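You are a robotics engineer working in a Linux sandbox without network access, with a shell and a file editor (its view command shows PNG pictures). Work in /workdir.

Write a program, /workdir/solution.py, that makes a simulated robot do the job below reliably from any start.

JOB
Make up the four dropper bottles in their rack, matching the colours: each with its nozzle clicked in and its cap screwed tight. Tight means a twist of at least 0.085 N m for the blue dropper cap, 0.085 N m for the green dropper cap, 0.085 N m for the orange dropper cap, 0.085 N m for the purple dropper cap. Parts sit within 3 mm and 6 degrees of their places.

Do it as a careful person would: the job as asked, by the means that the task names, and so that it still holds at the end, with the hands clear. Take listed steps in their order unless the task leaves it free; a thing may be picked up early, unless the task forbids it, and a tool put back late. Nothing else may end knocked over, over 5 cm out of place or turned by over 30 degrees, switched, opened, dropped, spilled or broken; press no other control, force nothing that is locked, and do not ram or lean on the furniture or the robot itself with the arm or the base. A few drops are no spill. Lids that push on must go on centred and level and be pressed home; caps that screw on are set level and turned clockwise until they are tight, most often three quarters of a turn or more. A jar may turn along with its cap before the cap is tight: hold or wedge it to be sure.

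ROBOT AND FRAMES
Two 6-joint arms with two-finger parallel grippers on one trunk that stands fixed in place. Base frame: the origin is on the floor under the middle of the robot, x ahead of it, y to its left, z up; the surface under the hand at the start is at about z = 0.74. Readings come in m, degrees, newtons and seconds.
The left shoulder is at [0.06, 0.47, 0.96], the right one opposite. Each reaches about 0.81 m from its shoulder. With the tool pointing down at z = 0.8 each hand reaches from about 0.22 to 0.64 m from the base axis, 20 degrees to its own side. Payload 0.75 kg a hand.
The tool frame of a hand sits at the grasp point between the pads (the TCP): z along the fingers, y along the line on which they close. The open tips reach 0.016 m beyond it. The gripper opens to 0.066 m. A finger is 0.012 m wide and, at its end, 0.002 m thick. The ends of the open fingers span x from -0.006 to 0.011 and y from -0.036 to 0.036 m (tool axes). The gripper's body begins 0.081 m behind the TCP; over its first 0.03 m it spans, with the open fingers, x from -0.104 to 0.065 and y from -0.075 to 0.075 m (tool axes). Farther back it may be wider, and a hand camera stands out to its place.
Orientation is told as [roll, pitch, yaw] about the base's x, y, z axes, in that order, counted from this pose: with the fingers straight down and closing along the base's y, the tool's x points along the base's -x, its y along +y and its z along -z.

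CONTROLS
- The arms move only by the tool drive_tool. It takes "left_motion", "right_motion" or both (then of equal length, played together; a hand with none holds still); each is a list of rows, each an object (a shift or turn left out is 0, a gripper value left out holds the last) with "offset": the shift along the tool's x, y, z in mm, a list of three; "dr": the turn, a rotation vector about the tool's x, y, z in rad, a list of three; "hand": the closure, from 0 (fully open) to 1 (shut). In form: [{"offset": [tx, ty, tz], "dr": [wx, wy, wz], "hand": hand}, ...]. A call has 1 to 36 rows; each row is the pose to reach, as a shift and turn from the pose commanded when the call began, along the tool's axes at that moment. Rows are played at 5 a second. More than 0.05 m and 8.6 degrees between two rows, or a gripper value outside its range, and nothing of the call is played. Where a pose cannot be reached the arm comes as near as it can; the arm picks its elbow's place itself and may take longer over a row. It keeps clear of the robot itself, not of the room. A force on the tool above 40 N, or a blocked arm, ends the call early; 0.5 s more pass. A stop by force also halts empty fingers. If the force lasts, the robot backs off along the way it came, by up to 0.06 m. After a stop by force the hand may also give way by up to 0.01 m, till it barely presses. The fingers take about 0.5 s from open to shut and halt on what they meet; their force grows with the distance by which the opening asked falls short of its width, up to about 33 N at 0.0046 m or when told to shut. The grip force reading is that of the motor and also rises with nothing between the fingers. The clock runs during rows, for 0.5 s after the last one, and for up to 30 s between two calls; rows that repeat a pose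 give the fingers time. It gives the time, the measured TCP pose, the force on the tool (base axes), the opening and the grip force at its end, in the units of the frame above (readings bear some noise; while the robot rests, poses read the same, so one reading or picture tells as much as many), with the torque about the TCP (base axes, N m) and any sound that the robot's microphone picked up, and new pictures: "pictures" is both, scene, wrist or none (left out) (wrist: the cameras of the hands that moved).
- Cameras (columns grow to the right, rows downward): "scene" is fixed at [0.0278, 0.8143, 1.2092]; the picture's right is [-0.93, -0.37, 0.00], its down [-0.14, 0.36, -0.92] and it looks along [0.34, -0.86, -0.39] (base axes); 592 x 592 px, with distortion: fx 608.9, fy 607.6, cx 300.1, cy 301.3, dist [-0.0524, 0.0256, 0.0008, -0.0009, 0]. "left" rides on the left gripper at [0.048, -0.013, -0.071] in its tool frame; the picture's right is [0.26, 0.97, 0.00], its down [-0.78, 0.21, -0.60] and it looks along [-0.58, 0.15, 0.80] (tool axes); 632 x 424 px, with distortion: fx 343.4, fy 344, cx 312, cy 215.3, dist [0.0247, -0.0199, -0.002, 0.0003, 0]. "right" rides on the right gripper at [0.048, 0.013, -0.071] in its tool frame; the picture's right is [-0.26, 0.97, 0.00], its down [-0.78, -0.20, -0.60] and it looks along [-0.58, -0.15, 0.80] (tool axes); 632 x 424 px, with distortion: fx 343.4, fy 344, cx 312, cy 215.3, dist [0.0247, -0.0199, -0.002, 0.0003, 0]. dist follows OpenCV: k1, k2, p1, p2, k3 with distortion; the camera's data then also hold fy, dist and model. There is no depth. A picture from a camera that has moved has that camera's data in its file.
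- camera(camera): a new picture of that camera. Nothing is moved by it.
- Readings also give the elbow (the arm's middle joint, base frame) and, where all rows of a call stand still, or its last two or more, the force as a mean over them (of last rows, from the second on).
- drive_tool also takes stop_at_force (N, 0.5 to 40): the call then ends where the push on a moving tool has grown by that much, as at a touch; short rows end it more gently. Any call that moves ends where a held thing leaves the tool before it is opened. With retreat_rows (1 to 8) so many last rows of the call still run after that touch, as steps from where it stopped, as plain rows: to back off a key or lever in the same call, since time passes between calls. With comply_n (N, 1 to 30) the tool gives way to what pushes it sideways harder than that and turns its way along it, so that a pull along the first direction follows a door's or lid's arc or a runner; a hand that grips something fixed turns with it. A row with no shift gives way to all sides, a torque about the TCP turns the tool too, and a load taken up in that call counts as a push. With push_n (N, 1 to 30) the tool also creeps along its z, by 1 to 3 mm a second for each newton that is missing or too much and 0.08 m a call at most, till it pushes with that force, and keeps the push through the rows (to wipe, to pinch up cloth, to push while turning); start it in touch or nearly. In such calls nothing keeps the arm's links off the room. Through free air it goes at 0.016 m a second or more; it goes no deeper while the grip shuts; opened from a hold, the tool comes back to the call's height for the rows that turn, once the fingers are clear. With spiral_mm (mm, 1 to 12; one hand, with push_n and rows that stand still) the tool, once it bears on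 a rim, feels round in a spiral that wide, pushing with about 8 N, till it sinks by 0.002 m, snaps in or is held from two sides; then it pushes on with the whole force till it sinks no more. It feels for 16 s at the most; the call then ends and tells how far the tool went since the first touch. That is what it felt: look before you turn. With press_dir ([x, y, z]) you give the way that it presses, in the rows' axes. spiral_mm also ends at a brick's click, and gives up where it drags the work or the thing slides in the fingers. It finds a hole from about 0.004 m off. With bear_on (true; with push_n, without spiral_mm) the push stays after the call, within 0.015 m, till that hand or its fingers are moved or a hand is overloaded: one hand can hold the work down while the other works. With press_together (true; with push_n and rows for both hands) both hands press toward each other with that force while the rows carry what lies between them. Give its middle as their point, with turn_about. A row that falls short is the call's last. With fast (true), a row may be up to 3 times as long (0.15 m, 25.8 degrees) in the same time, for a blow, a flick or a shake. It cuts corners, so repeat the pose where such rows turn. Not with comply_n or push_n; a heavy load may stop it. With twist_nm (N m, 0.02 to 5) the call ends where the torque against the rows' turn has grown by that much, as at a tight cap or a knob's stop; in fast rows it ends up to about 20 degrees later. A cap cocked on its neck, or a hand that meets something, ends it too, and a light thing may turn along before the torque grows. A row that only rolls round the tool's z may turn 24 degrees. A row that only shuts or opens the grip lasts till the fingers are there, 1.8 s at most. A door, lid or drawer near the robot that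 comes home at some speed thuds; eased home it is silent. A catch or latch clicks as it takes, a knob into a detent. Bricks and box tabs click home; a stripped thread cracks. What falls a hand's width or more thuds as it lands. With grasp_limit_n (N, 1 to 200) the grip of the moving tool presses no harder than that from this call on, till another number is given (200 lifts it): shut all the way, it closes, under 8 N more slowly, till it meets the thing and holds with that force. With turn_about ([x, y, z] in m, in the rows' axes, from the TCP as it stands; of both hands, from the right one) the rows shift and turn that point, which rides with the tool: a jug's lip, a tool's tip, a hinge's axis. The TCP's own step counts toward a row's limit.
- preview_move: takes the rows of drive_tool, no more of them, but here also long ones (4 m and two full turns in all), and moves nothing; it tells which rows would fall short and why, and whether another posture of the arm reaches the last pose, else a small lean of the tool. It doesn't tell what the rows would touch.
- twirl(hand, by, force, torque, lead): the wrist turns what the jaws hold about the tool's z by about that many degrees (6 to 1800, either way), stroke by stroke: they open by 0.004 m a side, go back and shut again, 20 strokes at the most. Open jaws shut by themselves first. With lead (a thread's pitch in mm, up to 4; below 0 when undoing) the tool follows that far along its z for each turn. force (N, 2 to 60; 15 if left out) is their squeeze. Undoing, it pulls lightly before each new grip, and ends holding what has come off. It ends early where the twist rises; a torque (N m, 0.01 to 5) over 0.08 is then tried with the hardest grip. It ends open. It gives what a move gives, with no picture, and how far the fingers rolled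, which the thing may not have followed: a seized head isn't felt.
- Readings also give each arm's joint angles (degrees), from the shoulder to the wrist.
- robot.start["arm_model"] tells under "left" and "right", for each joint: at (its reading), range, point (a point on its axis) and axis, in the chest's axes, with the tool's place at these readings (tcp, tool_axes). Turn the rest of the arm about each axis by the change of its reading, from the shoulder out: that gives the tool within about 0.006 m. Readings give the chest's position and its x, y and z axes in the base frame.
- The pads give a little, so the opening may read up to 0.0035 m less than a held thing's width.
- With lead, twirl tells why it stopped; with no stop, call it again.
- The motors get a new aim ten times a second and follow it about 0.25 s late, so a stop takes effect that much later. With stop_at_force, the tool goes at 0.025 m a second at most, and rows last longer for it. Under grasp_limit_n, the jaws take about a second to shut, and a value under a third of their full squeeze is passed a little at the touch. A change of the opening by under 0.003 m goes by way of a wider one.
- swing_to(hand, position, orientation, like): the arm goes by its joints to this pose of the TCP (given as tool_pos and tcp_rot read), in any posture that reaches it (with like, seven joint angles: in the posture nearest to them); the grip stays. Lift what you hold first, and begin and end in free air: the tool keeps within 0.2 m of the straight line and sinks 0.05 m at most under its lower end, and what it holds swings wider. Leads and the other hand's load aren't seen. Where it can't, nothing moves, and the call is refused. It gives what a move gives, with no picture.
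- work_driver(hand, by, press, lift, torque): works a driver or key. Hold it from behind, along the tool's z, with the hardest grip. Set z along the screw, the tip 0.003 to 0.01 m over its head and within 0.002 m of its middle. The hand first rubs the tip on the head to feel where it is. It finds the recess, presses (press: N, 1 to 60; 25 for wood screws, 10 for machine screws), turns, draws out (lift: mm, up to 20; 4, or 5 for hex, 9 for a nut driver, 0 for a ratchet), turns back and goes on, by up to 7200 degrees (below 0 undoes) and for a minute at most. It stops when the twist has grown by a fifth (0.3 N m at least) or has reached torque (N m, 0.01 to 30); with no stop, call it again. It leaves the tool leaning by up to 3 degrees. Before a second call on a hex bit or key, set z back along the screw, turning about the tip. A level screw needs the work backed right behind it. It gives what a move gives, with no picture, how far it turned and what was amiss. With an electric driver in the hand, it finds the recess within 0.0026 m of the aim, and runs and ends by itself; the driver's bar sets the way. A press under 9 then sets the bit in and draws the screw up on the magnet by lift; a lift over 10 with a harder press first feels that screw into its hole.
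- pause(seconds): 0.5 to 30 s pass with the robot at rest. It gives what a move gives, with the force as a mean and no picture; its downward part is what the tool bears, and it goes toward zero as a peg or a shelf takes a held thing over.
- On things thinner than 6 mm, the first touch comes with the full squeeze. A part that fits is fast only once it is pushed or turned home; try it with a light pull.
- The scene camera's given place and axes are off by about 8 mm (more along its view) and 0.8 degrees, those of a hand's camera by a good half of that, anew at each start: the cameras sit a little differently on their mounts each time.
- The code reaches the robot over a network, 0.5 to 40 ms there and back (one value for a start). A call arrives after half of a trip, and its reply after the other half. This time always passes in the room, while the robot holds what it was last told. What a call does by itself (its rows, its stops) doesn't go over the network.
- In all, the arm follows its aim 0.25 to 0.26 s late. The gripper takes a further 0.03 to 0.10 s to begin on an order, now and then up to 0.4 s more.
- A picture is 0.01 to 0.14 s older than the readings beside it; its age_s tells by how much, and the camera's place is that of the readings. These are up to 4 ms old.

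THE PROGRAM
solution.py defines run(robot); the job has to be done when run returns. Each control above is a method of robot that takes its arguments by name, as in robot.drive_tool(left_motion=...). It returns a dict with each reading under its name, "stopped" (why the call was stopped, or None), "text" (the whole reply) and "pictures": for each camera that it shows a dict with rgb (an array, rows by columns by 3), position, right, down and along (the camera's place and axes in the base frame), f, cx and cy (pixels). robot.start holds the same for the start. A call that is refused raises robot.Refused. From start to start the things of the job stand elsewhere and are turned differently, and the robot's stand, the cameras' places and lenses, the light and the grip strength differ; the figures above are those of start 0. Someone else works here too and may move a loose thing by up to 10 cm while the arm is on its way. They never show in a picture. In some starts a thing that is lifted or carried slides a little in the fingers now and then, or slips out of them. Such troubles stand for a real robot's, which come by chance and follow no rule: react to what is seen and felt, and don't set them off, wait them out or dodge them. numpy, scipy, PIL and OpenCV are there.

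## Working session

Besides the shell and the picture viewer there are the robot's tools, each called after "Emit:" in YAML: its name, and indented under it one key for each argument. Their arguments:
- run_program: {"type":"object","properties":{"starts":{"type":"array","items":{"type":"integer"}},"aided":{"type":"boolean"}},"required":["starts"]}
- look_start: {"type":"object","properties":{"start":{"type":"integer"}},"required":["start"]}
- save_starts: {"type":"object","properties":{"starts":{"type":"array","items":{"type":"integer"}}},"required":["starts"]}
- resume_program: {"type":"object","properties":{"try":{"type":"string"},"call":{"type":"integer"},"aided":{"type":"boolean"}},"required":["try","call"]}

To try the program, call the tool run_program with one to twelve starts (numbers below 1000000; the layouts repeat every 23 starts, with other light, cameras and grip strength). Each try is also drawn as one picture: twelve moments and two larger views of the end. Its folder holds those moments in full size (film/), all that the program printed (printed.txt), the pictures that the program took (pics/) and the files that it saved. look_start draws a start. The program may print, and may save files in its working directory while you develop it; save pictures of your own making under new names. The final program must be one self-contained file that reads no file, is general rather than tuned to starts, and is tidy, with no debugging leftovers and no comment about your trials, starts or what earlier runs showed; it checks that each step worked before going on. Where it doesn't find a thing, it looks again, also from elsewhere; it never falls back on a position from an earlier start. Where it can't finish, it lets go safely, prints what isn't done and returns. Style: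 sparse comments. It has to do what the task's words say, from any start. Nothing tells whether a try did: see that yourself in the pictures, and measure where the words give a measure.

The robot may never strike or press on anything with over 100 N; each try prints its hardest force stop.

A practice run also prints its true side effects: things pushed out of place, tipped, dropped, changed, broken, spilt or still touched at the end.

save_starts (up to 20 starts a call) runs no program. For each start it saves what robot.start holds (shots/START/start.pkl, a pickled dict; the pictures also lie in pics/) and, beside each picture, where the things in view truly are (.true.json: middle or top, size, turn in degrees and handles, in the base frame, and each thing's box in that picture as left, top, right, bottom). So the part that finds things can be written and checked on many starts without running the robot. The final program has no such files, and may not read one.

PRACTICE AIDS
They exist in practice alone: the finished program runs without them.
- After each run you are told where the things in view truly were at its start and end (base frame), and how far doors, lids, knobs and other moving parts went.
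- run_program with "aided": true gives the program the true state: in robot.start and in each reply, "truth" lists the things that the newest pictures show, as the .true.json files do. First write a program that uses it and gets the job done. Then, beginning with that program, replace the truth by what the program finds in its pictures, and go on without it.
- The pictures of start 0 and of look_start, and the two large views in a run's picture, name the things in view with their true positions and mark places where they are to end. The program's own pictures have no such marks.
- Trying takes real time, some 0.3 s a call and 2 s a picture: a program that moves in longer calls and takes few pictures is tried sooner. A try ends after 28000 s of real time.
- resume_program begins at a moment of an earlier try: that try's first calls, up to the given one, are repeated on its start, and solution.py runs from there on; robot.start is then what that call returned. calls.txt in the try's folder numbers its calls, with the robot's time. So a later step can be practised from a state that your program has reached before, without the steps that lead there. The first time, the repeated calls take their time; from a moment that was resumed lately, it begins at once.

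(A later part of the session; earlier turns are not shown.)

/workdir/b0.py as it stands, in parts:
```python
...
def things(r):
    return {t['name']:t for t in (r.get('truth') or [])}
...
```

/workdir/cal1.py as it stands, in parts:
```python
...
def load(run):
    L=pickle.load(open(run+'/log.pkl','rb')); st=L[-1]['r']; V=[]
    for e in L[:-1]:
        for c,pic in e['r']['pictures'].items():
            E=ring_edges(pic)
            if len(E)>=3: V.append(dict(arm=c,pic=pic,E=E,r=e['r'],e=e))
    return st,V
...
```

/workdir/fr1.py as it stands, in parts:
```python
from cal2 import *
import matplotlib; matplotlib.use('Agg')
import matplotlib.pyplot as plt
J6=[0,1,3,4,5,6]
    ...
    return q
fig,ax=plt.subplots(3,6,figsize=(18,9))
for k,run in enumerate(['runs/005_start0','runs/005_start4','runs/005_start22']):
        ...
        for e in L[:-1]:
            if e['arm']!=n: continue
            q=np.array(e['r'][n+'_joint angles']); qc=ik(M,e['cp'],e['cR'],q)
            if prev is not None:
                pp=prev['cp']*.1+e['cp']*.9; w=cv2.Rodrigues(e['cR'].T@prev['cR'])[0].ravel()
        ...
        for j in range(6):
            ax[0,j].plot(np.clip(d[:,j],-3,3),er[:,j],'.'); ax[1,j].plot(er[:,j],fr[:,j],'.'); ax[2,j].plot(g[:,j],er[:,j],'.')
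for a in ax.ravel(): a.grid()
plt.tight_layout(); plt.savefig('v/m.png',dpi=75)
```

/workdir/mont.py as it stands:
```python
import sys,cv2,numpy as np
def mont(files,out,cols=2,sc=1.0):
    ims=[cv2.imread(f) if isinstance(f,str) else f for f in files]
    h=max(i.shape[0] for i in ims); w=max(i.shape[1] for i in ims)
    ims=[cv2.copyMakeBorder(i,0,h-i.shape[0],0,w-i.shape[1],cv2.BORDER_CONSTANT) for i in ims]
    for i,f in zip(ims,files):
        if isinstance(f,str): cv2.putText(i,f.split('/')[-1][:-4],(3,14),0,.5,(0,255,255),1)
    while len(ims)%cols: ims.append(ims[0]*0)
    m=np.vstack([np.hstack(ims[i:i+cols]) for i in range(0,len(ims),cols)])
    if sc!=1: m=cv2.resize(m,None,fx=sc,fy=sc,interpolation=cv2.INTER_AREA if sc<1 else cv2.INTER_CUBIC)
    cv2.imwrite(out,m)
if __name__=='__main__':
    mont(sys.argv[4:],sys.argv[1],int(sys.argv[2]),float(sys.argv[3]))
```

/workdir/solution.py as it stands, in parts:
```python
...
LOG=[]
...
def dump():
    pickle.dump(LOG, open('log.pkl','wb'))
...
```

View /workdir/v/m.png

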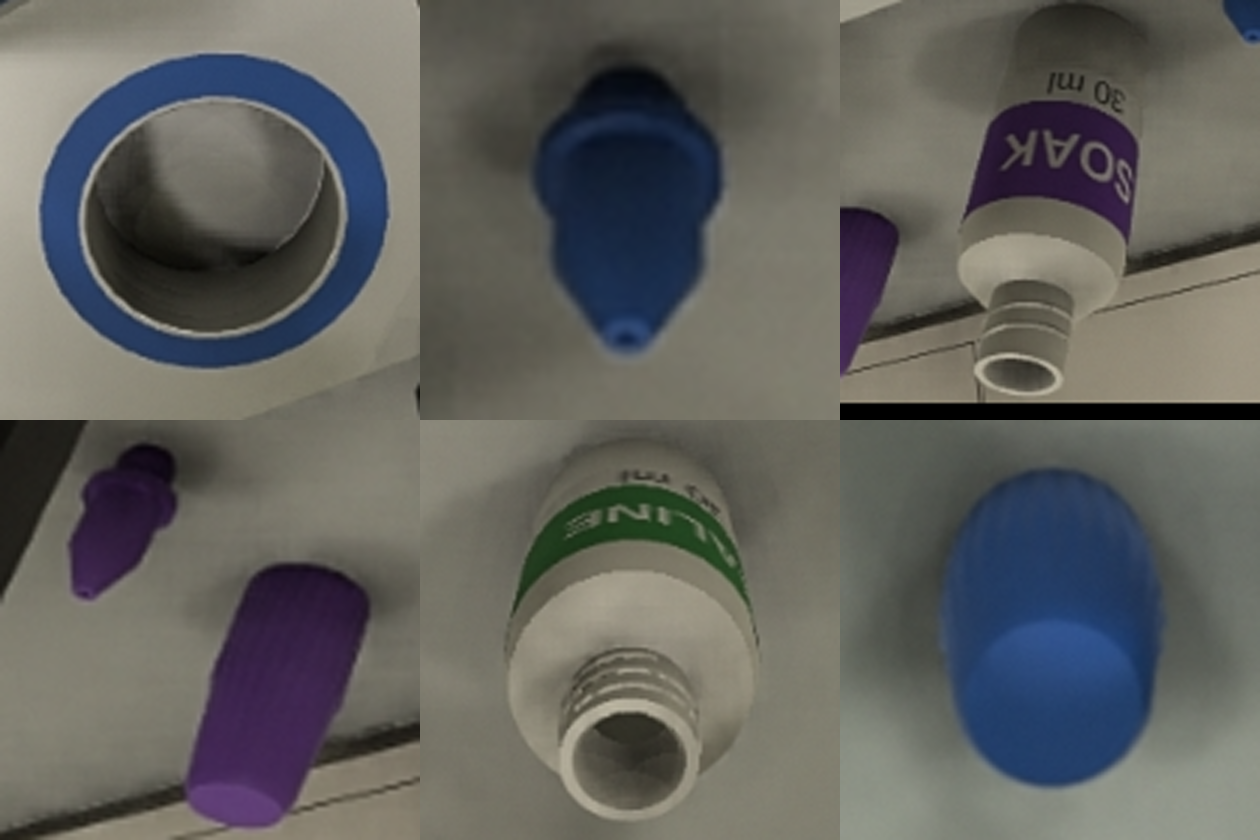

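```bash
cd /workdir && cat >> mont.py <<'E'
PAL=[(200,0,0),(0,150,0),(0,0,220),(0,150,200),(160,0,160),(120,120,0),(0,0,0),(120,120,120)]
def plot(series,W=250,H=220,title='',line=False):
    im=np.full((H,W,3),255,np.uint8)
    X=np.concatenate([s[0] for s in series]);Y=np.concatenate([s[1] for s in series])
    x0,x1,y0,y1=X.min(),X.max()+1e-9,Y.min(),Y.max()+1e-9
    P=lambda x,y:(int(10+(x-x0)/(x1-x0)*(W-20)),int(H-20-(y-y0)/(y1-y0)*(H-40)))
    cv2.line(im,P(x0,0),P(x1,0),(200,200,200)); cv2.line(im,P(0,y0),P(0,y1),(200,200,200))
    for k,(x,y) in enumerate(series):
        pts=[P(a,b) for a,b in zip(x,y)]
        for p in pts: cv2.circle(im,p,2,PAL[k%8],-1)
        if line: cv2.polylines(im,[np.array(pts)],False,PAL[k%8])
    cv2.putText(im,f'{title} y[{y0:.2f},{y1:.2f}]',(2,12),0,.4,(0,0,0)); cv2.putText(im,f'x[{x0:.2f},{x1:.2f}]',(2,H-4),0,.4,(0,0,0))
    cv2.rectangle(im,(0,0),(W-1,H-1),(0,0,0))
    return im
E
python3 - <<'E'
s=open('/workdir/fr1.py').read()
s=s.replace("import matplotlib; matplotlib.use('Agg')\nimport matplotlib.pyplot as plt","from mont import *").replace("fig,ax=plt.subplots(3,6,figsize=(18,9))","S=[[] for i in range(18)]")
s=s.replace("ax[0,j].plot(np.clip(d[:,j],-3,3),er[:,j],'.'); ax[1,j].plot(er[:,j],fr[:,j],'.'); ax[2,j].plot(g[:,j],er[:,j],'.')","S[j].append((np.clip(d[:,j],-3,3),er[:,j])); S[6+j].append((er[:,j],fr[:,j])); S[12+j].append((g[:,j],er[:,j]))")
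s=s[:s.index("for a in ax")]+"mont([plot(s) for s in S],'v/m.png',6)\n"
open('/workdir/fr1.py','w').write(s)
E
python3 fr1.py
```

```text
(no output)
```

View /workdir/v/m.png

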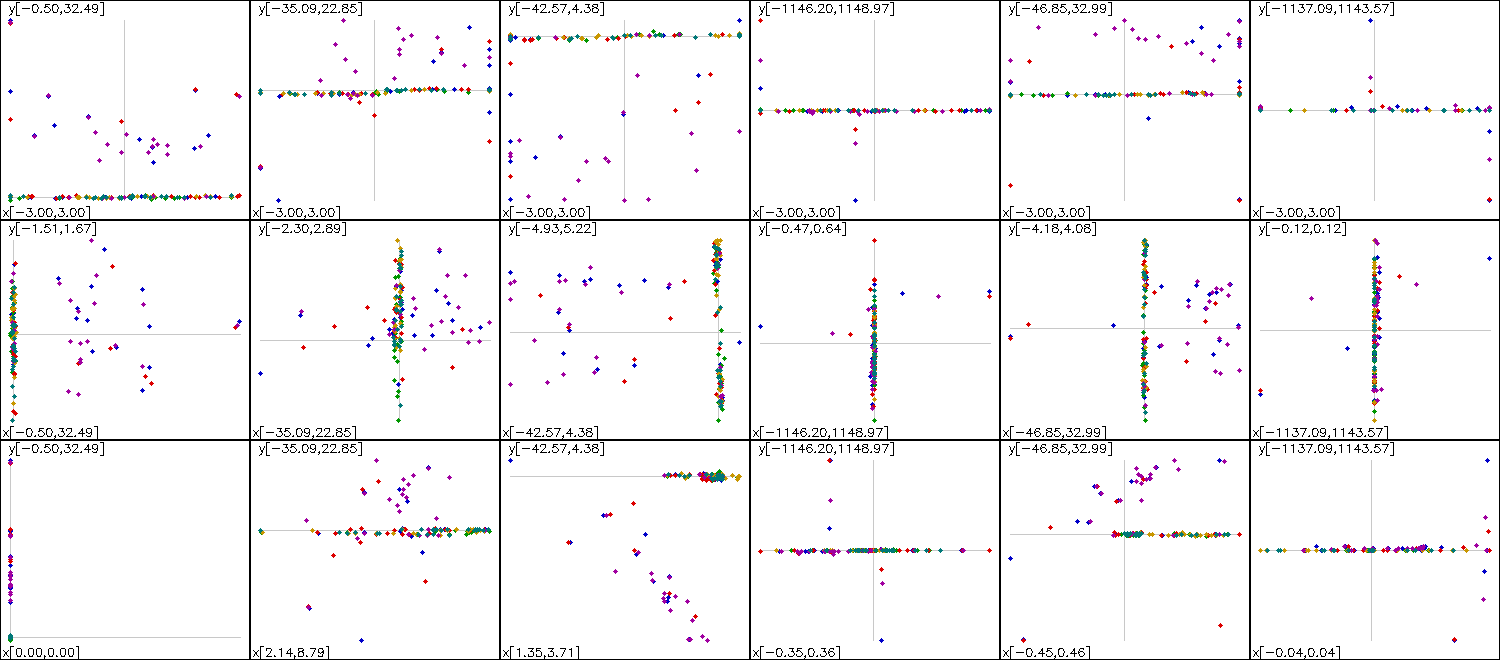

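```bash
cd /workdir && python3 - <<'E'
from b0 import *
for run in ['runs/005_start0','runs/005_start4','runs/005_start22']:
    L=pickle.load(open(run+'/log.pkl','rb')); k=0
    for i,e in enumerate(L[:-1]):
        r=e['r'];n=e['arm']
        er=np.array(r[n+'_tool_pos'])-e['cp']
        ex={k:v for k,v in r.items() if k not in L[0]['r']}
        if (np.linalg.norm(er)>0.015 and k<2) or ex: print(run,i,n,er,r[n+'_tool_pos'],r[n+'_joint angles'],r['stopped'],ex); k+=1
L=pickle.load(open('runs/005_start0/log.pkl','rb'))
for i,e in enumerate(L[:28]):
    t=things(e['r']).get('orange dropper bottle'); print(i,e['r']['left_tool_pos'],t and (t['centre'],t['tilt']))
E
```

```text
runs/005_start0 1 right [ 0.0009 -0.0001  0.0014] [0.2809, -0.4201, 1.0014] [12.6, -24.3, 0.0, 125.2, 0.1, 78.8, 12.5] None {"right joints allow a turn about the tool's z of": [160.0, -180.0]}
runs/005_start0 14 left [-0.0246  0.0773 -0.0291] [0.3065, 0.0774, 0.8876] [56.9, 10.6, 0.0, 123.7, 37.3, 3.9, 41.5] None {'left hand out of reach, approached as far as the arm can': "row 1 (row 1: the arm can't take that pose from this posture; short by 0.027 m and 6.0 degrees)"}
runs/005_start0 27 right [ 0.0001 -0.0016  0.0002] [0.416, -0.1061, 0.888] [37.5, 37.3, 0.0, 70.0, 21.7, 77.3, -32.6] None {"right joints allow a turn about the tool's z of": [200.0, -140.0]}
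runs/005_start0 28 right [-0.0005 -0.0008 -0.0003] [0.3932, -0.0498, 0.9626] [52.6, 39.8, 0.0, 48.3, -2.7, 92.3, 21.8] None {"right joints allow a turn about the tool's z of": [150.0, -190.0]}
runs/005_start0 29 right [-0.0004  0.     -0.002 ] [0.335, -0.0035, 0.9721] [59.8, 41.6, 0.0, 43.3, -0.8, 95.4, 39.9] None {"right joints allow a turn about the tool's z of": [130.0, -210.0]}
runs/005_start0 30 right [ 0.001  -0.0001 -0.0024] [0.3685, -0.0236, 0.9479] [55.5, 41.7, 0.0, 47.6, -0.4, 91.2, 62.6] None {"right joints allow a turn about the tool's z of": [110.0, -230.0]}
runs/005_start0 31 right [ 0.0001 -0.0002 -0.0128] [0.2784, 0.0156, 0.9519] [66.0, 39.6, 0.0, 50.6, -0.6, 91.1, 41.2] None {"right joints allow a turn about the tool's z of": [130.0, -210.0]}
runs/005_start0 32 right [0.0017 0.002  0.0039] [0.4327, -0.04, 0.8841] [55.5, 51.7, 0.0, 43.2, -18.7, 87.0, -37.5] None {"right joints allow a turn about the tool's z of": [210.0, -130.0]}
runs/005_start0 33 right [ 0.0011 -0.0001 -0.0079] [0.3859, -0.1219, 0.9187] [40.8, 28.5, 0.0, 77.6, 15.1, 77.2, -31.2] None {"right joints allow a turn about the tool's z of": [200.0, -140.0]}
runs/005_start0 34 right [ 0.0008 -0.0005 -0.0065] [0.4012, -0.0543, 0.8907] [50.7, 25.4, 0.0, 91.5, -0.4, 37.1, -46.6] None {"right joints allow a turn about the tool's z of": [220.0, -130.0]}
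runs/005_start0 35 right [ 0.002  -0.001  -0.0016] [0.2606, 0.0324, 0.9702] [68.5, 41.6, 0.0, 43.6, -0.8, 95.3, 79.2] None {"right joints allow a turn about the tool's z of": [90.0, -250.0]}
runs/005_start0 36 right [ 0.0006  0.001  -0.0057] [0.3276, -0.1214, 0.9541] [52.7, 8.7, 0.0, 100.9, -0.7, 55.2, -30.9] None {"right joints allow a turn about the tool's z of": [200.0, -140.0]}
runs/005_start0 37 right [-0.0002 -0.0005  0.0017] [0.4763, -0.0907, 0.9341] [42.4, 48.5, 0.0, 37.8, -0.1, 93.8, -76.4] None {"right joints allow a turn about the tool's z of": [250.0, -90.0]}
runs/005_start0 38 right [ 0.0015 -0.0019 -0.0084] [0.4118, -0.1111, 0.9306] [45.6, 21.3, 0.0, 87.2, -0.3, 56.0, -55.7] None {"right joints allow a turn about the tool's z of": [230.0, -120.0]}
runs/005_start0 39 right [ 0.0004 -0.003   0.0003] [0.456, -0.0799, 0.9751] [48.4, 26.8, 0.0, 71.2, -12.2, 61.9, -71.4] None {"right joints allow a turn about the tool's z of": [240.0, -100.0]}
runs/005_start0 40 right [0.0011 0.0007 0.0022] [0.4323, -0.0716, 0.9072] [47.1, 27.0, 0.0, 84.2, -0.7, 46.4, -46.7] None {"right joints allow a turn about the tool's z of": [220.0, -130.0]}
runs/005_start0 41 right [-0.0013  0.0005 -0.0002] [0.4402, -0.065, 0.942] [46.9, 45.4, 0.0, 42.0, -0.3, 92.5, -27.2] None {"right joints allow a turn about the tool's z of": [200.0, -140.0]}
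runs/005_start0 42 right [ 0.002  -0.0012 -0.0057] [0.2896, -0.0944, 0.906] [58.9, 5.6, 0.0, 121.6, -2.1, 18.4, 39.3] None {"right joints allow a turn about the tool's z of": [130.0, -210.0]}
runs/005_start0 43 right [-0.0001 -0.0007 -0.0002] [0.356, -0.008, 0.9063] [57.5, 43.9, 0.0, 51.6, -0.5, 84.8, 36.7] None {"right joints allow a turn about the tool's z of": [130.0, -210.0]}
runs/005_start0 44 right [ 0.0031 -0.0001 -0.009 ] [0.3219, -0.0349, 0.9483] [59.2, 32.8, 0.0, 63.3, -0.7, 84.8, 63.8] None {"right joints allow a turn about the tool's z of": [110.0, -230.0]}
runs/005_start0 45 right [-0.0015 -0.0007  0.0003] [0.4077, -0.0477, 0.9357] [50.7, 42.9, 0.0, 47.9, -0.4, 89.5, -39.0] None {"right joints allow a turn about the tool's z of": [210.0, -130.0]}
runs/005_start0 46 right [ 0.0016 -0.0022 -0.0062] [0.3421, -0.1061, 0.8679] [57.5, 15.0, 0.0, 116.3, -34.8, 22.1, -33.4] None {"right joints allow a turn about the tool's z of": [210.0, -140.0]}
runs/005_start0 47 right [ 0.0016  0.0001 -0.0026] [0.3481, -0.1372, 0.92] [57.8, 4.1, 0.0, 126.7, -71.5, 20.5, 31.1] None {"right joints allow a turn about the tool's z of": [140.0, -200.0]}
runs/005_start0 48 right [-0.0024 -0.0033  0.    ] [0.3516, -0.0484, 0.9166] [55.5, 16.9, 0.0, 101.5, -1.1, 30.0, 65.9] None {"right joints allow a turn about the tool's z of": [110.0, -240.0]}
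runs/005_start0 49 right [-0.0013 -0.0007  0.0007] [0.4035, -0.1567, 0.9608] [37.4, 22.9, 0.0, 77.9, 11.8, 80.2, -13.0] None {"right joints allow a turn about the tool's z of": [180.0, -160.0]}
runs/005_start0 50 right [-0.0011 -0.0031  0.0005] [0.4028, -0.0555, 0.8748] [50.5, 32.9, 0.0, 78.7, -0.3, 55.2, 38.3] None {"right joints allow a turn about the tool's z of": [130.0, -210.0]}
runs/005_start0 51 right [0.0034 0.0046 0.0011] [0.2834, -0.4154, 1.0011] [13.3, -23.8, 0.0, 124.9, 0.5, 78.3, 13.0] None {"right joints allow a turn about the tool's z of": [160.0, -180.0]}
runs/005_start4 1 right [-0.0003  0.0003 -0.0023] [0.2797, -0.4197, 0.9977] [12.4, -23.9, 0.0, 125.7, 0.5, 78.6, 12.2] None {"right joints allow a turn about the tool's z of": [160.0, -180.0]}
runs/005_start4 21 left [-0.0233  0.0779 -0.0213] [0.3078, 0.078, 0.8954] [56.7, 9.5, 0.0, 123.8, 37.0, 4.1, 41.6] None {'left hand out of reach, approached as far as the arm can': "row 1 (row 1: the arm can't take that pose from this posture; short by 0.027 m and 6.0 degrees)"}
runs/005_start4 27 right [-0.004   0.0011 -0.001 ] [0.379, -0.2345, 0.9335] [31.7, -6.4, 0.0, 135.6, 54.9, 11.5, -130.8] None {"right joints allow a turn about the tool's z of": [310.0, -40.0]}
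runs/005_start4 28 right [ 0.0013 -0.0021  0.0013] [0.3155, 0.0112, 0.9449] [60.7, 34.7, 0.0, 61.1, 3.8, 76.7, 78.4] None {"right joints allow a turn about the tool's z of": [90.0, -250.0]}
runs/005_start4 29 right [ 0.0013  0.0012 -0.0049] [0.3778, -0.0911, 0.9396] [39.9, 20.5, 0.0, 90.3, 30.7, 58.5, -51.2] None {"right joints allow a turn about the tool's z of": [220.0, -120.0]}
runs/005_start4 30 right [ 0.0002 -0.      0.0024] [0.3939, -0.049, 0.9653] [52.3, 39.8, 0.0, 47.9, -1.9, 92.4, 21.7] None {"right joints allow a turn about the tool's z of": [150.0, -190.0]}
runs/005_start4 31 right [-0.0012 -0.0006  0.0019] [0.3342, -0.0041, 0.976] [59.5, 41.1, 0.0, 43.4, 0.2, 95.6, 39.6] None {"right joints allow a turn about the tool's z of": [130.0, -210.0]}
runs/005_start4 32 right [ 0.0004  0.0002 -0.0072] [0.4829, -0.1884, 0.9719] [33.5, 12.1, 0.0, 97.0, 0.6, 39.8, -80.2] None {"right joints allow a turn about the tool's z of": [250.0, -90.0]}
runs/005_start4 33 right [-0.0006 -0.0028  0.0007] [0.3752, 0.0244, 0.9519] [51.9, 29.1, 0.0, 75.3, 22.5, 48.0, 52.5] None {"right joints allow a turn about the tool's z of": [120.0, -220.0]}
runs/005_start4 34 right [ 0.0001 -0.0005 -0.009 ] [0.3789, -0.0196, 0.8661] [54.6, 31.0, 0.0, 86.2, 0.4, 39.4, -69.0] None {"right joints allow a turn about the tool's z of": [240.0, -100.0]}
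runs/005_start4 35 right [-0.0007  0.0005 -0.0094] [0.3997, -0.0533, 0.8878] [50.7, 25.5, 0.0, 91.8, 0.4, 36.5, -47.6] None {"right joints allow a turn about the tool's z of": [220.0, -120.0]}
runs/005_start4 36 right [ 0.0015  0.0016 -0.0058] [0.3285, -0.1208, 0.954] [52.4, 8.6, 0.0, 101.2, 0.2, 54.4, -31.7] None {"right joints allow a turn about the tool's z of": [200.0, -140.0]}
runs/005_start4 37 right [ 0.0012 -0.0012  0.0001] [0.4065, 0.0268, 0.9273] [55.1, 44.9, 0.0, 47.0, 0.2, 73.1, 35.6] None {"right joints allow a turn about the tool's z of": [140.0, -210.0]}
runs/005_start4 38 right [-0.0003  0.0015 -0.0066] [0.41, -0.1077, 0.9324] [45.9, 21.5, 0.0, 86.5, 0.2, 56.6, -55.4] None {"right joints allow a turn about the tool's z of": [230.0, -120.0]}
runs/005_start4 39 right [-0.0014 -0.0008  0.0008] [0.4542, -0.0777, 0.9756] [48.4, 26.8, 0.0, 71.0, -11.2, 62.0, -71.6] None {"right joints allow a turn about the tool's z of": [240.0, -100.0]}
runs/005_start4 40 right [ 0.0002 -0.0006 -0.0079] [0.3081, 0.0055, 0.914] [62.4, 20.9, 0.0, 96.1, 0.3, 30.9, 33.9] None {"right joints allow a turn about the tool's z of": [140.0, -210.0]}
runs/005_start4 41 right [-0.0027 -0.0007  0.001 ] [0.4285, -0.073, 0.906] [47.0, 26.5, 0.0, 85.3, 0.5, 45.9, -46.5] None {"right joints allow a turn about the tool's z of": [220.0, -120.0]}
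runs/005_start4 42 right [-0.001   0.001   0.0021] [0.4405, -0.0645, 0.9443] [46.9, 45.5, 0.0, 41.3, -0.1, 92.9, -27.1] None {"right joints allow a turn about the tool's z of": [200.0, -140.0]}
runs/005_start4 43 right [ 0.0006  0.0002 -0.0053] [0.2882, -0.093, 0.9064] [58.7, 5.7, 0.0, 121.5, 0.8, 18.4, 36.5] None {"right joints allow a turn about the tool's z of": [140.0, -210.0]}
runs/005_start4 44 right [-0.003   0.0004  0.0018] [0.3531, -0.0069, 0.9083] [57.6, 43.4, 0.0, 52.1, 0.1, 84.4, 36.8] None {"right joints allow a turn about the tool's z of": [130.0, -210.0]}
runs/005_start4 45 right [-0.0012  0.0007 -0.0034] [0.408, -0.0463, 0.932] [50.6, 43.7, 0.0, 47.0, 0.0, 89.8, -39.1] None {"right joints allow a turn about the tool's z of": [210.0, -130.0]}
runs/005_start4 46 right [ 0.0015 -0.0007 -0.0055] [0.342, -0.1046, 0.8686] [57.5, 15.0, 0.0, 116.1, -33.5, 22.1, -33.9] None {"right joints allow a turn about the tool's z of": [210.0, -140.0]}
runs/005_start4 47 right [-0.0014 -0.0018  0.0022] [0.4831, -0.0513, 0.9219] [44.6, 40.2, 0.0, 57.0, 0.3, 65.7, -52.4] None {"right joints allow a turn about the tool's z of": [220.0, -120.0]}
runs/005_start4 48 right [ 0.0031  0.0017 -0.0018] [0.3496, -0.1356, 0.9208] [57.4, 4.2, 0.0, 126.1, -69.5, 20.0, 29.0] None {"right joints allow a turn about the tool's z of": [140.0, -200.0]}
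runs/005_start4 49 right [-0.0033 -0.0015  0.001 ] [0.3507, -0.0466, 0.9176] [55.5, 17.0, 0.0, 101.1, 0.1, 30.4, 64.9] None {"right joints allow a turn about the tool's z of": [110.0, -240.0]}
runs/005_start4 50 right [-0.0014  0.0008  0.0012] [0.4034, -0.1552, 0.9613] [37.3, 23.0, 0.0, 77.9, 12.5, 80.2, -13.2] None {"right joints allow a turn about the tool's z of": [180.0, -160.0]}
runs/005_start4 51 right [ 0.003   0.0028 -0.0012] [0.283, -0.4172, 0.9988] [12.4, -23.6, 0.0, 125.2, 1.1, 78.2, 11.8] None {"right joints allow a turn about the tool's z of": [160.0, -180.0]}
runs/005_start22 1 right [-0.0003  0.0017 -0.0029] [0.2797, -0.4183, 0.9971] [12.8, -23.8, 0.0, 125.7, 0.6, 78.5, 12.7] None {"right joints allow a turn about the tool's z of": [160.0, -180.0]}
runs/005_start22 10 left [-0.0242  0.0788 -0.031 ] [0.3069, 0.0789, 0.8857] [56.8, 10.8, 0.0, 123.6, 31.8, 4.1, 46.4] None {'left hand out of reach, approached as far as the arm can': "row 1 (row 1: the arm can't take that pose from this posture; short by 0.027 m and 6.0 degrees)"}
runs/005_start22 27 right [-0.0014  0.0012  0.0016] [0.4296, -0.0408, 0.8818] [55.5, 51.0, 0.0, 44.9, -18.0, 86.2, -37.3] None {"right joints allow a turn about the tool's z of": [210.0, -130.0]}
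runs/005_start22 28 right [ 0.      0.0008 -0.0079] [0.3848, -0.121, 0.9187] [40.7, 28.5, 0.0, 77.8, 15.7, 77.0, -31.3] None {"right joints allow a turn about the tool's z of": [200.0, -140.0]}
runs/005_start22 29 right [-0.0008 -0.0011  0.0011] [0.2578, 0.0323, 0.9729] [68.5, 40.6, 0.0, 44.8, 0.0, 94.5, 79.0] None {"right joints allow a turn about the tool's z of": [90.0, -250.0]}
runs/005_start22 30 right [0.0001 0.0009 0.0041] [0.3496, -0.0019, 0.9212] [58.2, 43.5, 0.0, 49.5, 0.0, 86.7, -28.3] None {"right joints allow a turn about the tool's z of": [200.0, -140.0]}
runs/005_start22 31 right [ 0.0004  0.0016 -0.005 ] [0.3274, -0.1208, 0.9548] [52.6, 8.6, 0.0, 100.9, 0.0, 55.1, -31.1] None {"right joints allow a turn about the tool's z of": [200.0, -140.0]}
runs/005_start22 32 right [-0.002   0.0013  0.0017] [0.4745, -0.0889, 0.9341] [42.3, 48.4, 0.0, 37.9, 0.7, 93.7, -76.5] None {"right joints allow a turn about the tool's z of": [250.0, -90.0]}
runs/005_start22 33 right [-0.0009 -0.0003 -0.0086] [0.4094, -0.1095, 0.9304] [45.8, 21.4, 0.0, 87.0, 0.4, 56.3, -55.9] None {"right joints allow a turn about the tool's z of": [230.0, -120.0]}
runs/005_start22 34 right [-0.0023 -0.001   0.    ] [0.4289, -0.0733, 0.905] [47.0, 26.6, 0.0, 85.3, 0.2, 45.9, -46.9] None {"right joints allow a turn about the tool's z of": [220.0, -130.0]}
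runs/005_start22 35 right [-0.002   0.0008  0.0008] [0.4395, -0.0647, 0.943] [46.8, 45.3, 0.0, 42.1, 0.1, 92.5, -27.1] None {"right joints allow a turn about the tool's z of": [200.0, -140.0]}
runs/005_start22 36 right [ 0.001  -0.0004 -0.0035] [0.2886, -0.0936, 0.9082] [58.6, 5.4, 0.0, 121.5, 1.0, 18.6, 36.5] None {"right joints allow a turn about the tool's z of": [140.0, -210.0]}
runs/005_start22 37 right [-0.0022  0.0013  0.0016] [0.3539, -0.006, 0.9081] [57.6, 43.5, 0.0, 52.0, 0.2, 84.3, 36.8] None {"right joints allow a turn about the tool's z of": [130.0, -210.0]}
runs/005_start22 38 right [ 0.0027  0.0006 -0.0098] [0.3215, -0.0342, 0.9475] [59.0, 32.9, 0.0, 63.4, 0.2, 84.6, 63.4] None {"right joints allow a turn about the tool's z of": [110.0, -230.0]}
runs/005_start22 39 right [-0.0016  0.0013  0.0017] [0.4076, -0.0457, 0.9371] [50.6, 42.9, 0.0, 47.6, 0.1, 89.3, -39.0] None {"right joints allow a turn about the tool's z of": [210.0, -130.0]}
runs/005_start22 40 right [0.0007 0.0001 0.0052] [0.3728, -0.0127, 0.9021] [55.6, 45.0, 0.0, 50.3, 0.2, 84.3, 83.8] None {"right joints allow a turn about the tool's z of": [90.0, -260.0]}
runs/005_start22 41 right [ 0.0015 -0.0003 -0.0073] [0.3154, -0.0752, 0.9293] [57.1, 25.7, 0.0, 78.9, 0.2, 76.5, -18.6] None {"right joints allow a turn about the tool's z of": [190.0, -150.0]}
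runs/005_start22 42 right [-0.001   0.0009 -0.0047] [0.3395, -0.103, 0.8694] [57.8, 14.9, 0.0, 115.9, -32.7, 22.6, -34.7] None {"right joints allow a turn about the tool's z of": [210.0, -140.0]}
runs/005_start22 43 right [ 0.0008  0.0013 -0.0035] [0.3473, -0.136, 0.9191] [57.7, 4.2, 0.0, 126.6, -70.3, 19.9, 30.3] None {"right joints allow a turn about the tool's z of": [140.0, -200.0]}
runs/005_start22 44 right [-0.0025 -0.0019  0.0005] [0.3515, -0.047, 0.9171] [55.4, 17.0, 0.0, 101.3, 0.2, 30.1, 65.3] None {"right joints allow a turn about the tool's z of": [110.0, -240.0]}
runs/005_start22 45 right [-0.     -0.0021  0.0024] [0.2789, -0.0299, 0.9472] [63.6, 28.4, 0.0, 70.9, 0.0, 80.6, 76.6] None {"right joints allow a turn about the tool's z of": [90.0, -250.0]}
runs/005_start22 46 right [-0.0018 -0.0009  0.0011] [0.403, -0.1569, 0.9612] [37.2, 22.9, 0.0, 77.9, 12.2, 80.4, -13.0] None {"right joints allow a turn about the tool's z of": [180.0, -160.0]}
runs/005_start22 47 right [-0.0018 -0.0008  0.0014] [0.3802, -0.1057, 0.9527] [48.5, 27.0, 0.0, 72.1, 0.3, 81.0, -43.3] None {"right joints allow a turn about the tool's z of": [210.0, -130.0]}
runs/005_start22 48 right [-0.0007 -0.0002  0.002 ] [0.2875, -0.0257, 0.9686] [62.9, 29.6, 0.0, 64.8, 0.1, 85.7, 44.4] None {"right joints allow a turn about the tool's z of": [130.0, -220.0]}
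runs/005_start22 49 right [-0.0009  0.0011 -0.003 ] [0.3646, -0.1812, 0.9111] [43.3, 1.4, 0.0, 126.6, 1.2, 16.4, -69.7] None {"right joints allow a turn about the tool's z of": [240.0, -100.0]}
runs/005_start22 50 right [-0.0005 -0.0009  0.0008] [0.3502, -0.0608, 0.9305] [63.1, 33.1, 0.0, 69.1, -22.0, 81.8, -28.5] None {"right joints allow a turn about the tool's z of": [200.0, -140.0]}
runs/005_start22 51 right [ 0.0002  0.0012 -0.0008] [0.2802, -0.4188, 0.9992] [12.5, -24.3, 0.0, 125.6, 0.7, 78.4, 12.1] None {"right joints allow a turn about the tool's z of": [160.0, -180.0]}
0 [0.2818, 0.4186, 0.9985] ([0.408, 0.351, 0.778], 0)
1 [0.2815, 0.4184, 0.9982] ([0.408, 0.351, 0.778], 0)
2 [0.3067, 0.1078, 0.9756] ([0.408, 0.351, 0.778], 0)
3 [0.4274, 0.1328, 0.8941] ([0.408, 0.351, 0.778], 0)
4 [0.4192, 0.0373, 0.8844] ([0.408, 0.351, 0.778], 0)
5 [0.3676, 0.1504, 0.9205] ([0.408, 0.351, 0.778], 0)
6 [0.3435, 0.2383, 0.9089] ([0.408, 0.351, 0.778], 0)
7 [0.2957, 0.0417, 0.975] ([0.408, 0.351, 0.778], 0)
8 [0.2811, 0.0621, 0.9224] ([0.408, 0.351, 0.778], 0)
9 [0.4091, 0.1317, 0.9165] ([0.408, 0.351, 0.778], 0)
10 [0.3241, 0.0655, 0.9416] ([0.408, 0.351, 0.778], 0)
11 [0.423, 0.1236, 0.9013] ([0.408, 0.351, 0.778], 0)
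12 [0.3236, 0.0512, 0.915] ([0.408, 0.351, 0.778], 0)
13 [0.3056, 0.0768, 0.8875] ([0.408, 0.351, 0.778], 0)
14 [0.3065, 0.0774, 0.8876] ([0.408, 0.351, 0.778], 0)
15 [0.387, 0.2653, 0.8564] ([0.408, 0.351, 0.778], 0)
16 [0.3352, 0.2166, 0.8369] ([0.408, 0.351, 0.778], 0)
17 [0.3398, 0.1504, 0.8344] ([0.408, 0.351, 0.778], 0)
18 [0.308, 0.0458, 0.8583] ([0.408, 0.351, 0.778], 0)
19 [0.451, 0.1912, 0.8405] ([0.408, 0.351, 0.778], 0)
20 [0.394, 0.4366, 0.7879] ([0.408, 0.351, 0.778], 0)
21 [0.3103, 0.1118, 0.8524] ([0.347, 0.294, 0.759], 90)
22 [0.3893, 0.2094, 0.8978] ([0.347, 0.294, 0.759], 90)
23 [0.2496, 0.1842, 0.8701] ([0.347, 0.294, 0.759], 90)
24 [0.4562, 0.2546, 0.8399] ([0.347, 0.294, 0.759], 90)
25 [0.3678, 0.1527, 0.8537] ([0.347, 0.294, 0.759], 90)
26 [0.2906, 0.5006, 0.853] ([0.347, 0.294, 0.759], 90)
27 [0.2905, 0.5012, 0.8533] ([0.347, 0.294, 0.759], 90)
```

```bash
cd /workdir && sed -i "s/            if e\['arm'\]!=n: continue/            if e['arm']!=n or np.linalg.norm(e['cp']-e['r'][n+'_tool_pos'])>0.02: continue/" fr1.py && sed -i "s/            if prev is not None:/            if prev is not None and q[5]>15:/" fr1.py && python3 fr1.py
```

```text
(no output)
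```

View /workdir/v/m.png

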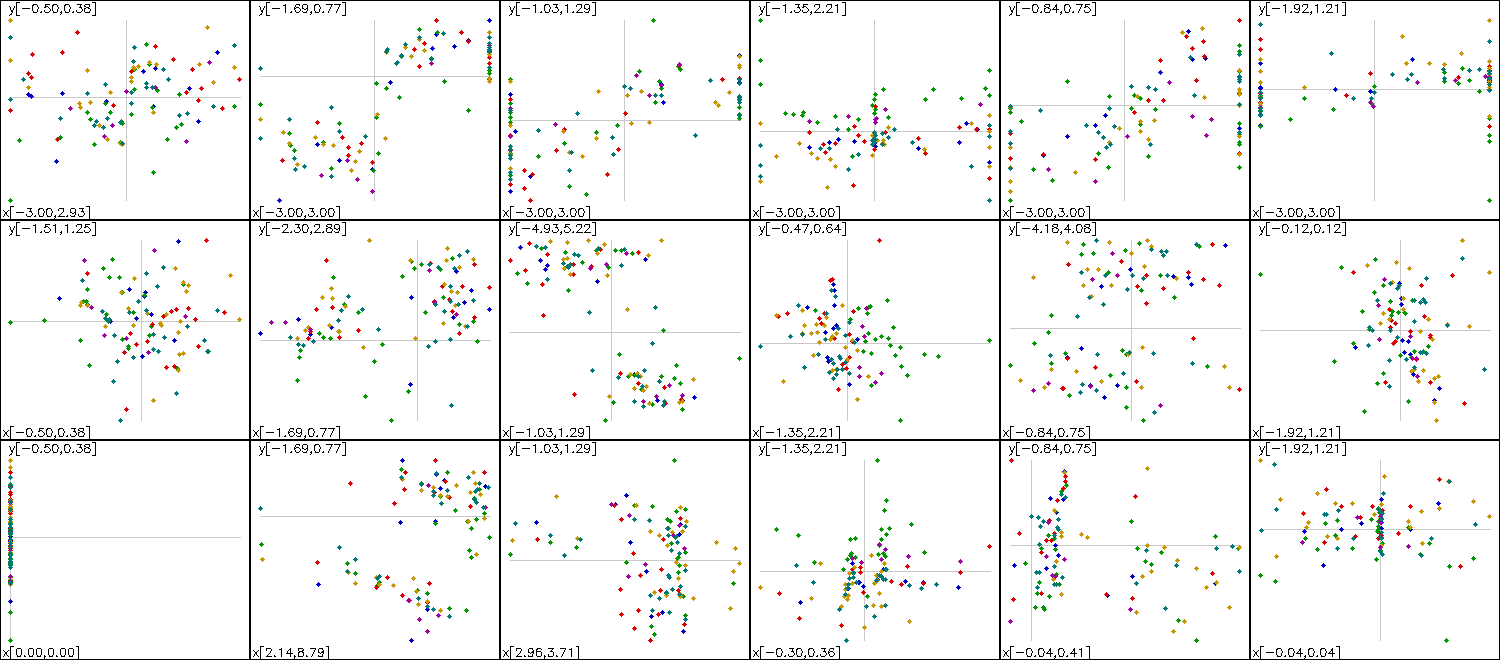

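```bash
cd /workdir && python3 - <<'E'
from b0 import *
from mont import *
ims=[]
for run in ['runs/005_start0','runs/005_start4']:
    L=pickle.load(open(run+'/log.pkl','rb'))
    for n in('left','right'):
        A=np.array([e['r']['pictures'][n]['rgb'] for e in L[:-1] if n in e['r']['pictures']])
        m=np.median(A,0); m=(np.sqrt(m/255)*255).astype(np.uint8)[100:300,150:510,::-1]
        ims.append(cv2.resize(m,None,fx=2,fy=2,interpolation=cv2.INTER_CUBIC))
mont(ims,'v/m.png',2)
# nominal constants
from scipy.optimize import least_squares
L=pickle.load(open('runs/005_start4/log.pkl','rb'))
def fkn(q,sg,x):
    a=np.radians([sg*q[0],q[1],q[3],sg*q[4],q[5],sg*q[6]])
    Rz=Rot.from_euler('z',a[0]).as_matrix(); Ry=lambda t:Rot.from_euler('y',t).as_matrix(); Rx=lambda t:Rot.from_euler('x',t).as_matrix()
    F=Rz@Ry(a[1]+a[2]-np.pi/2); R=F@Rx(a[3])@Ry(a[4])@Rx(a[5])@np.array([[0,0,1],[0,1,0],[-1,0,0]])
    return np.array([x[0],-sg*x[1],x[2]])+Rz@Ry(a[1])@[x[3],0,x[4]]+F@[x[5],0,0]+R@x[6:9]
f=lambda x:np.concatenate([fkn(e['r'][n+'_joint angles'],sg,x)-e['r'][n+'_tool_pos'] for e in L for n,sg in(('left',-1),('right',1))])
s=least_squares(f,[.06,.47,.96,.06,.3,.3,0,0,.2]); print((s.x*1000).round(2),s.fun.std())
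for i in (0,4,22):
  M=pickle.load(open(f'shots/{i}/start.pkl','rb'))['arm_model']['left']; P=np.array(M['point']); print(np.linalg.norm(P[3]-P[1]),np.linalg.norm(P[5]-P[3]),np.array(M['tool_axes'])@(M['tcp']-P[5]))
E
```

```text
[ 60.05 469.96 959.8   59.64 299.96 299.93  -0.08  -0.06 199.47] 0.0002205057104782806
0.3058520884349165 0.3000257988906954 [ 0.0001 -0.      0.1997]
0.3059012258883576 0.29995249623898784 [0.0001 0.     0.1997]
0.30582983830882166 0.30001419966394927 [0.0001 0.     0.1997]
```

View /workdir/v/m.png

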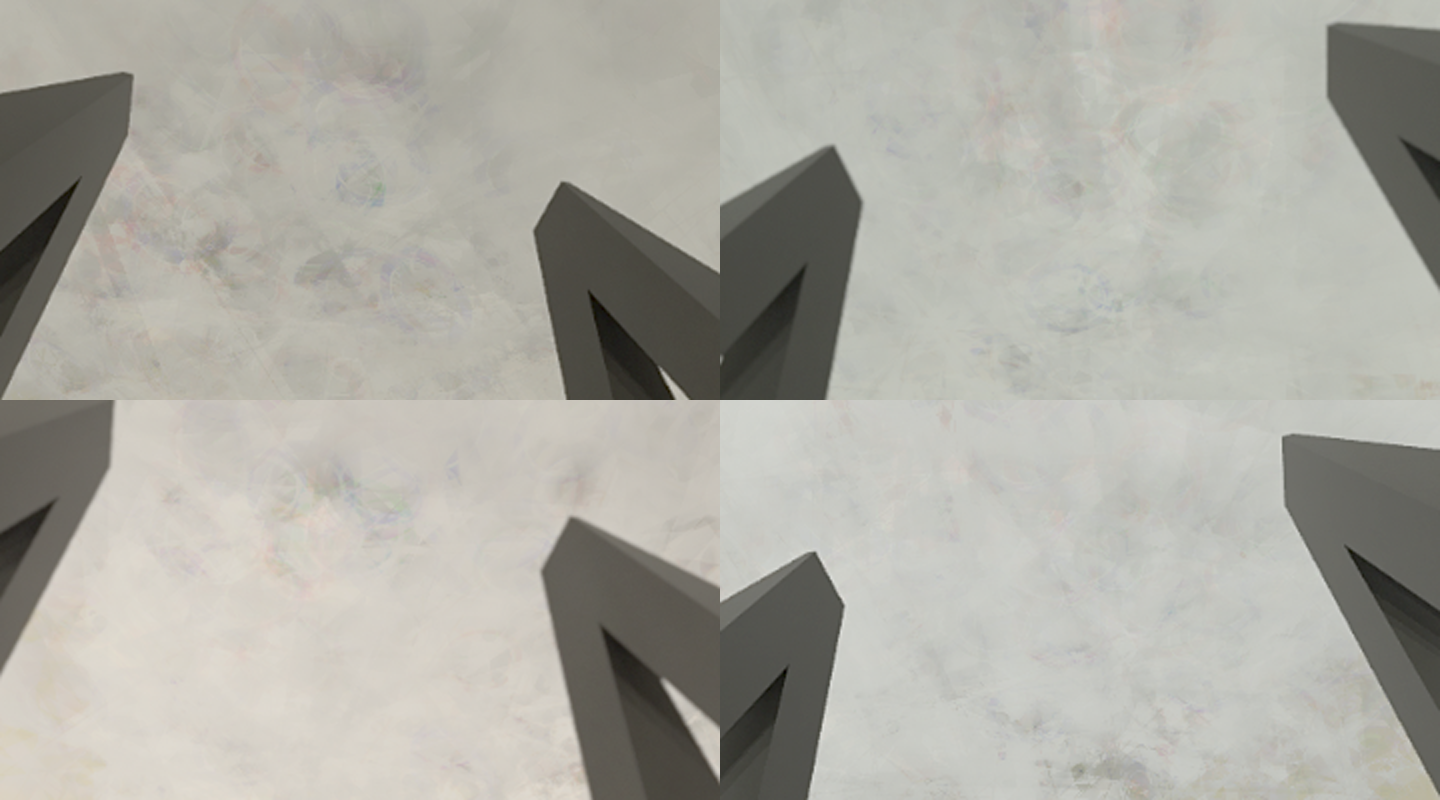

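```bash
mkdir -p /workdir/src && cd /workdir && cat > src/a_kin.py <<'E'
import itertools

import cv2
import numpy as np
from scipy.ndimage import map_coordinates
from scipy.optimize import least_squares
from scipy.spatial.transform import Rotation

DEG = np.pi / 180
UP = np.array([0., 0., 1.])
TOOL_DOWN = np.diag([-1., 1., -1.])
FLANGE = np.array([[0., 0., 1.], [0., 1., 0.], [-1., 0., 0.]])
CRANK, UPPER, FORE, HAND = 0.05955, 0.3, 0.3, 0.1997


def unit(v):
    v = np.asarray(v, float)
    return v / (np.linalg.norm(v) + 1e-12)


def norm(v):
    return float(np.linalg.norm(v))


def rot(v):
    return cv2.Rodrigues(np.asarray(v, float))[0]


def rotvec(R):
    return Rotation.from_matrix(R).as_rotvec()


def rx(a):
    c, s = np.cos(a), np.sin(a)
    return np.array([[1, 0, 0], [0, c, -s], [0, s, c]])


def ry(a):
    c, s = np.cos(a), np.sin(a)
    return np.array([[c, 0, s], [0, 1, 0], [-s, 0, c]])


def rz(a):
    c, s = np.cos(a), np.sin(a)
    return np.array([[c, -s, 0], [s, c, 0], [0, 0, 1]])


def heading(a):
    return np.array([np.cos(a), np.sin(a), 0.])


def wrap(a):
    return (a + np.pi) % (2 * np.pi) - np.pi


def chain(q):
    """Elbow, wrist, TCP and tool axes, from the shoulder."""
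    waist = rz(q[0])
    fore = waist @ ry(q[1] + q[2] - np.pi / 2)
    elbow = waist @ ry(q[1]) @ [CRANK, 0, UPPER]
    wrist = elbow + fore[:, 0] * FORE
    R = fore @ rx(q[3]) @ ry(q[4]) @ rx(q[5]) @ FLANGE
    return elbow, wrist, wrist + R[:, 2] * HAND, R


def unchain(p, R):
    """Joint angles (elbow up, wrist not flipped) for a TCP pose from the shoulder, or None."""
    w = p - R[:, 2] * HAND
    r, d, upper = np.hypot(w[0], w[1]), norm(w), np.hypot(CRANK, UPPER)
    c = (d * d - upper ** 2 - FORE ** 2) / (2 * upper * FORE)
    if abs(c) >= 1:
        return None
    bend, crank = np.arccos(c), np.arctan2(CRANK, UPPER)
    q0 = np.arctan2(w[1], w[0])
    q1 = np.arctan2(r, w[2]) - np.arctan2(FORE * np.sin(bend), upper + FORE * c) - crank
    q2 = bend + crank
    W = (rz(q0) @ ry(q1 + q2 - np.pi / 2)).T @ R @ FLANGE.T
    return np.array([q0, q1, q2, np.arctan2(W[1, 0], -W[2, 0]), np.arccos(np.clip(W[0, 0], -1, 1)),
                     np.arctan2(W[0, 1], W[0, 2])])

E
cat > dev/e3.py <<'E'
import pickle
np.set_printoptions(precision=2,suppress=True,linewidth=150)
def run(robot):
    n='left'; sg=np.array([-1,1,1,-1,1,-1]); sh=np.array([.06,.47,.96]); LOG=[]
    rd=lambda r:np.array(r[n+'_joint angles'])[[0,1,3,4,5,6]]*sg*DEG
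    def rq(r): return unchain(np.array(r[n+'_tool_pos'])-sh,Rotation.from_euler('xyz',r[n+'_tcp_rot'],degrees=True).as_matrix()@TOOL_DOWN)
    def swing(q):
        _,_,p,R=chain(q); like=(q*sg/DEG).tolist(); like.insert(2,0.)
        r=robot.swing_to(hand=n,position=(p+sh).tolist(),orientation=Rotation.from_matrix(R@TOOL_DOWN).as_euler('xyz',degrees=True).tolist(),like=like)
        return r
    def step(qc,q,hold=0):
        _,_,p0,R0=chain(qc); _,_,p,R=chain(q)
        return robot.drive_tool(left_motion=[{'offset':(R0.T@(p-p0)*1000).tolist(),'dr':rotvec(R0.T@R).tolist()}]*(1+hold))
    q=rd(robot.start); r=swing(q); print('swing same',r['clock'],(q-rd(r))/DEG, r['stopped'],[k for k in r if k not in robot.start])
    qc=unchain(np.array([.40,.10,.88])-sh,rz(-45*DEG)@TOOL_DOWN); r=swing(qc); print('swing',r['clock'],(qc-rd(r))/DEG,(rq(r)-rd(r))/DEG)
    for k in range(3):
        r=step(qc,qc); print('rest',r['clock'],(qc-rq(r))/DEG,r[n+'_tool_pos'])
    r=robot.pause(seconds=3); print('pause',(qc-rq(r))/DEG,r[n+'_tool_pos'])
    q0=qc.copy()
    for d in [1]*14+[-1]*28+[1]*20:
        q=qc+d*0.15*DEG*np.array([1,1,1,1,1,1]); r=step(qc,q); qc=q
        LOG.append((qc-q0,rd(r)-q0,rq(r)-q0,r[n+'_contact_force'],r[n+'_wrist_torque']))
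    r=swing(qc); print('swing same',r['clock'],(qc-rd(r))/DEG)
    pickle.dump(LOG,open('log.pkl','wb'))
E
cat src/a_kin.py dev/e3.py > solution.py
```

```text
(no output)
```

Emit:
run_program:
  starts: [4]

```text
start 4: the program ran to its end; ended at 54 s after 69 calls; force stops 0; side effects: none; picture: runs/006_start4/film.png
truly, at the start (base frame, m): dropper rack middle [0.463, 0.049, 0.751], turned -90.0 degrees; blue dropper bottle middle [0.388, 0.194, 0.774], turned -1.0 degrees; green dropper bottle middle [0.545, 0.198, 0.774], turned 35.0 degrees; orange dropper bottle middle [0.446, 0.514, 0.774], turned 62.0 degrees; purple dropper bottle middle [0.307, 0.2, 0.774], turned -166.0 degrees; blue dropper nozzle middle [0.577, 0.024, 0.752], turned -136.0 degrees; blue dropper cap middle [0.462, -0.259, 0.762], turned 116.0 degrees; green dropper nozzle middle [0.34, -0.073, 0.752], turned 56.0 degrees; green dropper cap middle [0.365, 0.081, 0.758], turned 152.0 degrees; orange dropper nozzle middle [0.597, 0.103, 0.752], turned 156.0 degrees; orange dropper cap middle [0.448, -0.116, 0.758], turned -164.0 degrees; purple dropper nozzle middle [0.6, -0.073, 0.752], turned -139.0 degrees; purple dropper cap middle [0.568, -0.248, 0.762], turned -69.0 degrees; job tray middle [0.475, 0.347, 0.746], turned -90.0 degrees; job tray middle [0.485, -0.277, 0.748], turned -74.0 degrees
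truly, at the end (base frame, m): dropper rack middle [0.463, 0.049, 0.751], turned -90.0 degrees; blue dropper bottle middle [0.388, 0.194, 0.774], turned -1.0 degrees; green dropper bottle middle [0.545, 0.198, 0.774], turned 35.0 degrees; orange dropper bottle middle [0.446, 0.514, 0.774], turned 62.0 degrees; purple dropper bottle middle [0.307, 0.2, 0.774], turned -166.0 degrees; blue dropper nozzle middle [0.577, 0.024, 0.752], turned -136.0 degrees; blue dropper cap middle [0.462, -0.259, 0.762], turned 116.0 degrees; green dropper nozzle middle [0.34, -0.073, 0.752], turned 56.0 degrees; green dropper cap middle [0.365, 0.081, 0.758], turned 152.0 degrees; orange dropper nozzle middle [0.597, 0.103, 0.752], turned 156.0 degrees; orange dropper cap middle [0.448, -0.116, 0.758], turned -164.0 degrees; purple dropper nozzle middle [0.6, -0.073, 0.752], turned -139.0 degrees; purple dropper cap middle [0.568, -0.248, 0.762], turned -69.0 degrees; job tray middle [0.475, 0.347, 0.746], turned -90.0 degrees; leaflet middle [0.743, 0.065, 0.873], turned -89.0 degrees; job tray middle [0.485, -0.277, 0.748], turned -74.0 degrees
swing same 0.8 [ 0.  -0.2  0.   0.   0.   0. ] None []
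swing 2.1 [ 0.08 -0.39 -0.76  0.1  -0.55  0.08] [-0.    0.   -0.09  0.02 -0.01 -0.08]
rest 2.8 [ 0.09 -0.45 -0.64  0.07 -0.41  0.07] [0.3956, 0.1033, 0.873]
rest 3.6 [ 0.08 -0.48 -0.56  0.07 -0.46  0.06] [0.3958, 0.1032, 0.8731]
rest 4.3 [ 0.06 -0.48 -0.57  0.18 -0.44  0.1 ] [0.3957, 0.1031, 0.873]
pause [ 0.05 -0.51 -0.52  0.17 -0.36  0.09] [0.3961, 0.1028, 0.873]
swing same 54.1 [ 0.08 -0.49 -0.16  0.1  -0.15 -0.02]
```

```bash
cd /workdir && python3 - <<'E'
import pickle,glob,numpy as np
from mont import *
L=pickle.load(open(sorted(glob.glob('runs/*_start4'))[-1]+'/log.pkl','rb'))
c,a,b=[np.degrees([l[k] for l in L]) for k in range(3)]
t=np.arange(len(c))
mont([plot([(t,c[:,j]),(t,a[:,j]),(t,b[:,j])],450,300,line=True) for j in range(6)],'v/m.png',3)
E
```

```text
(no output)
```

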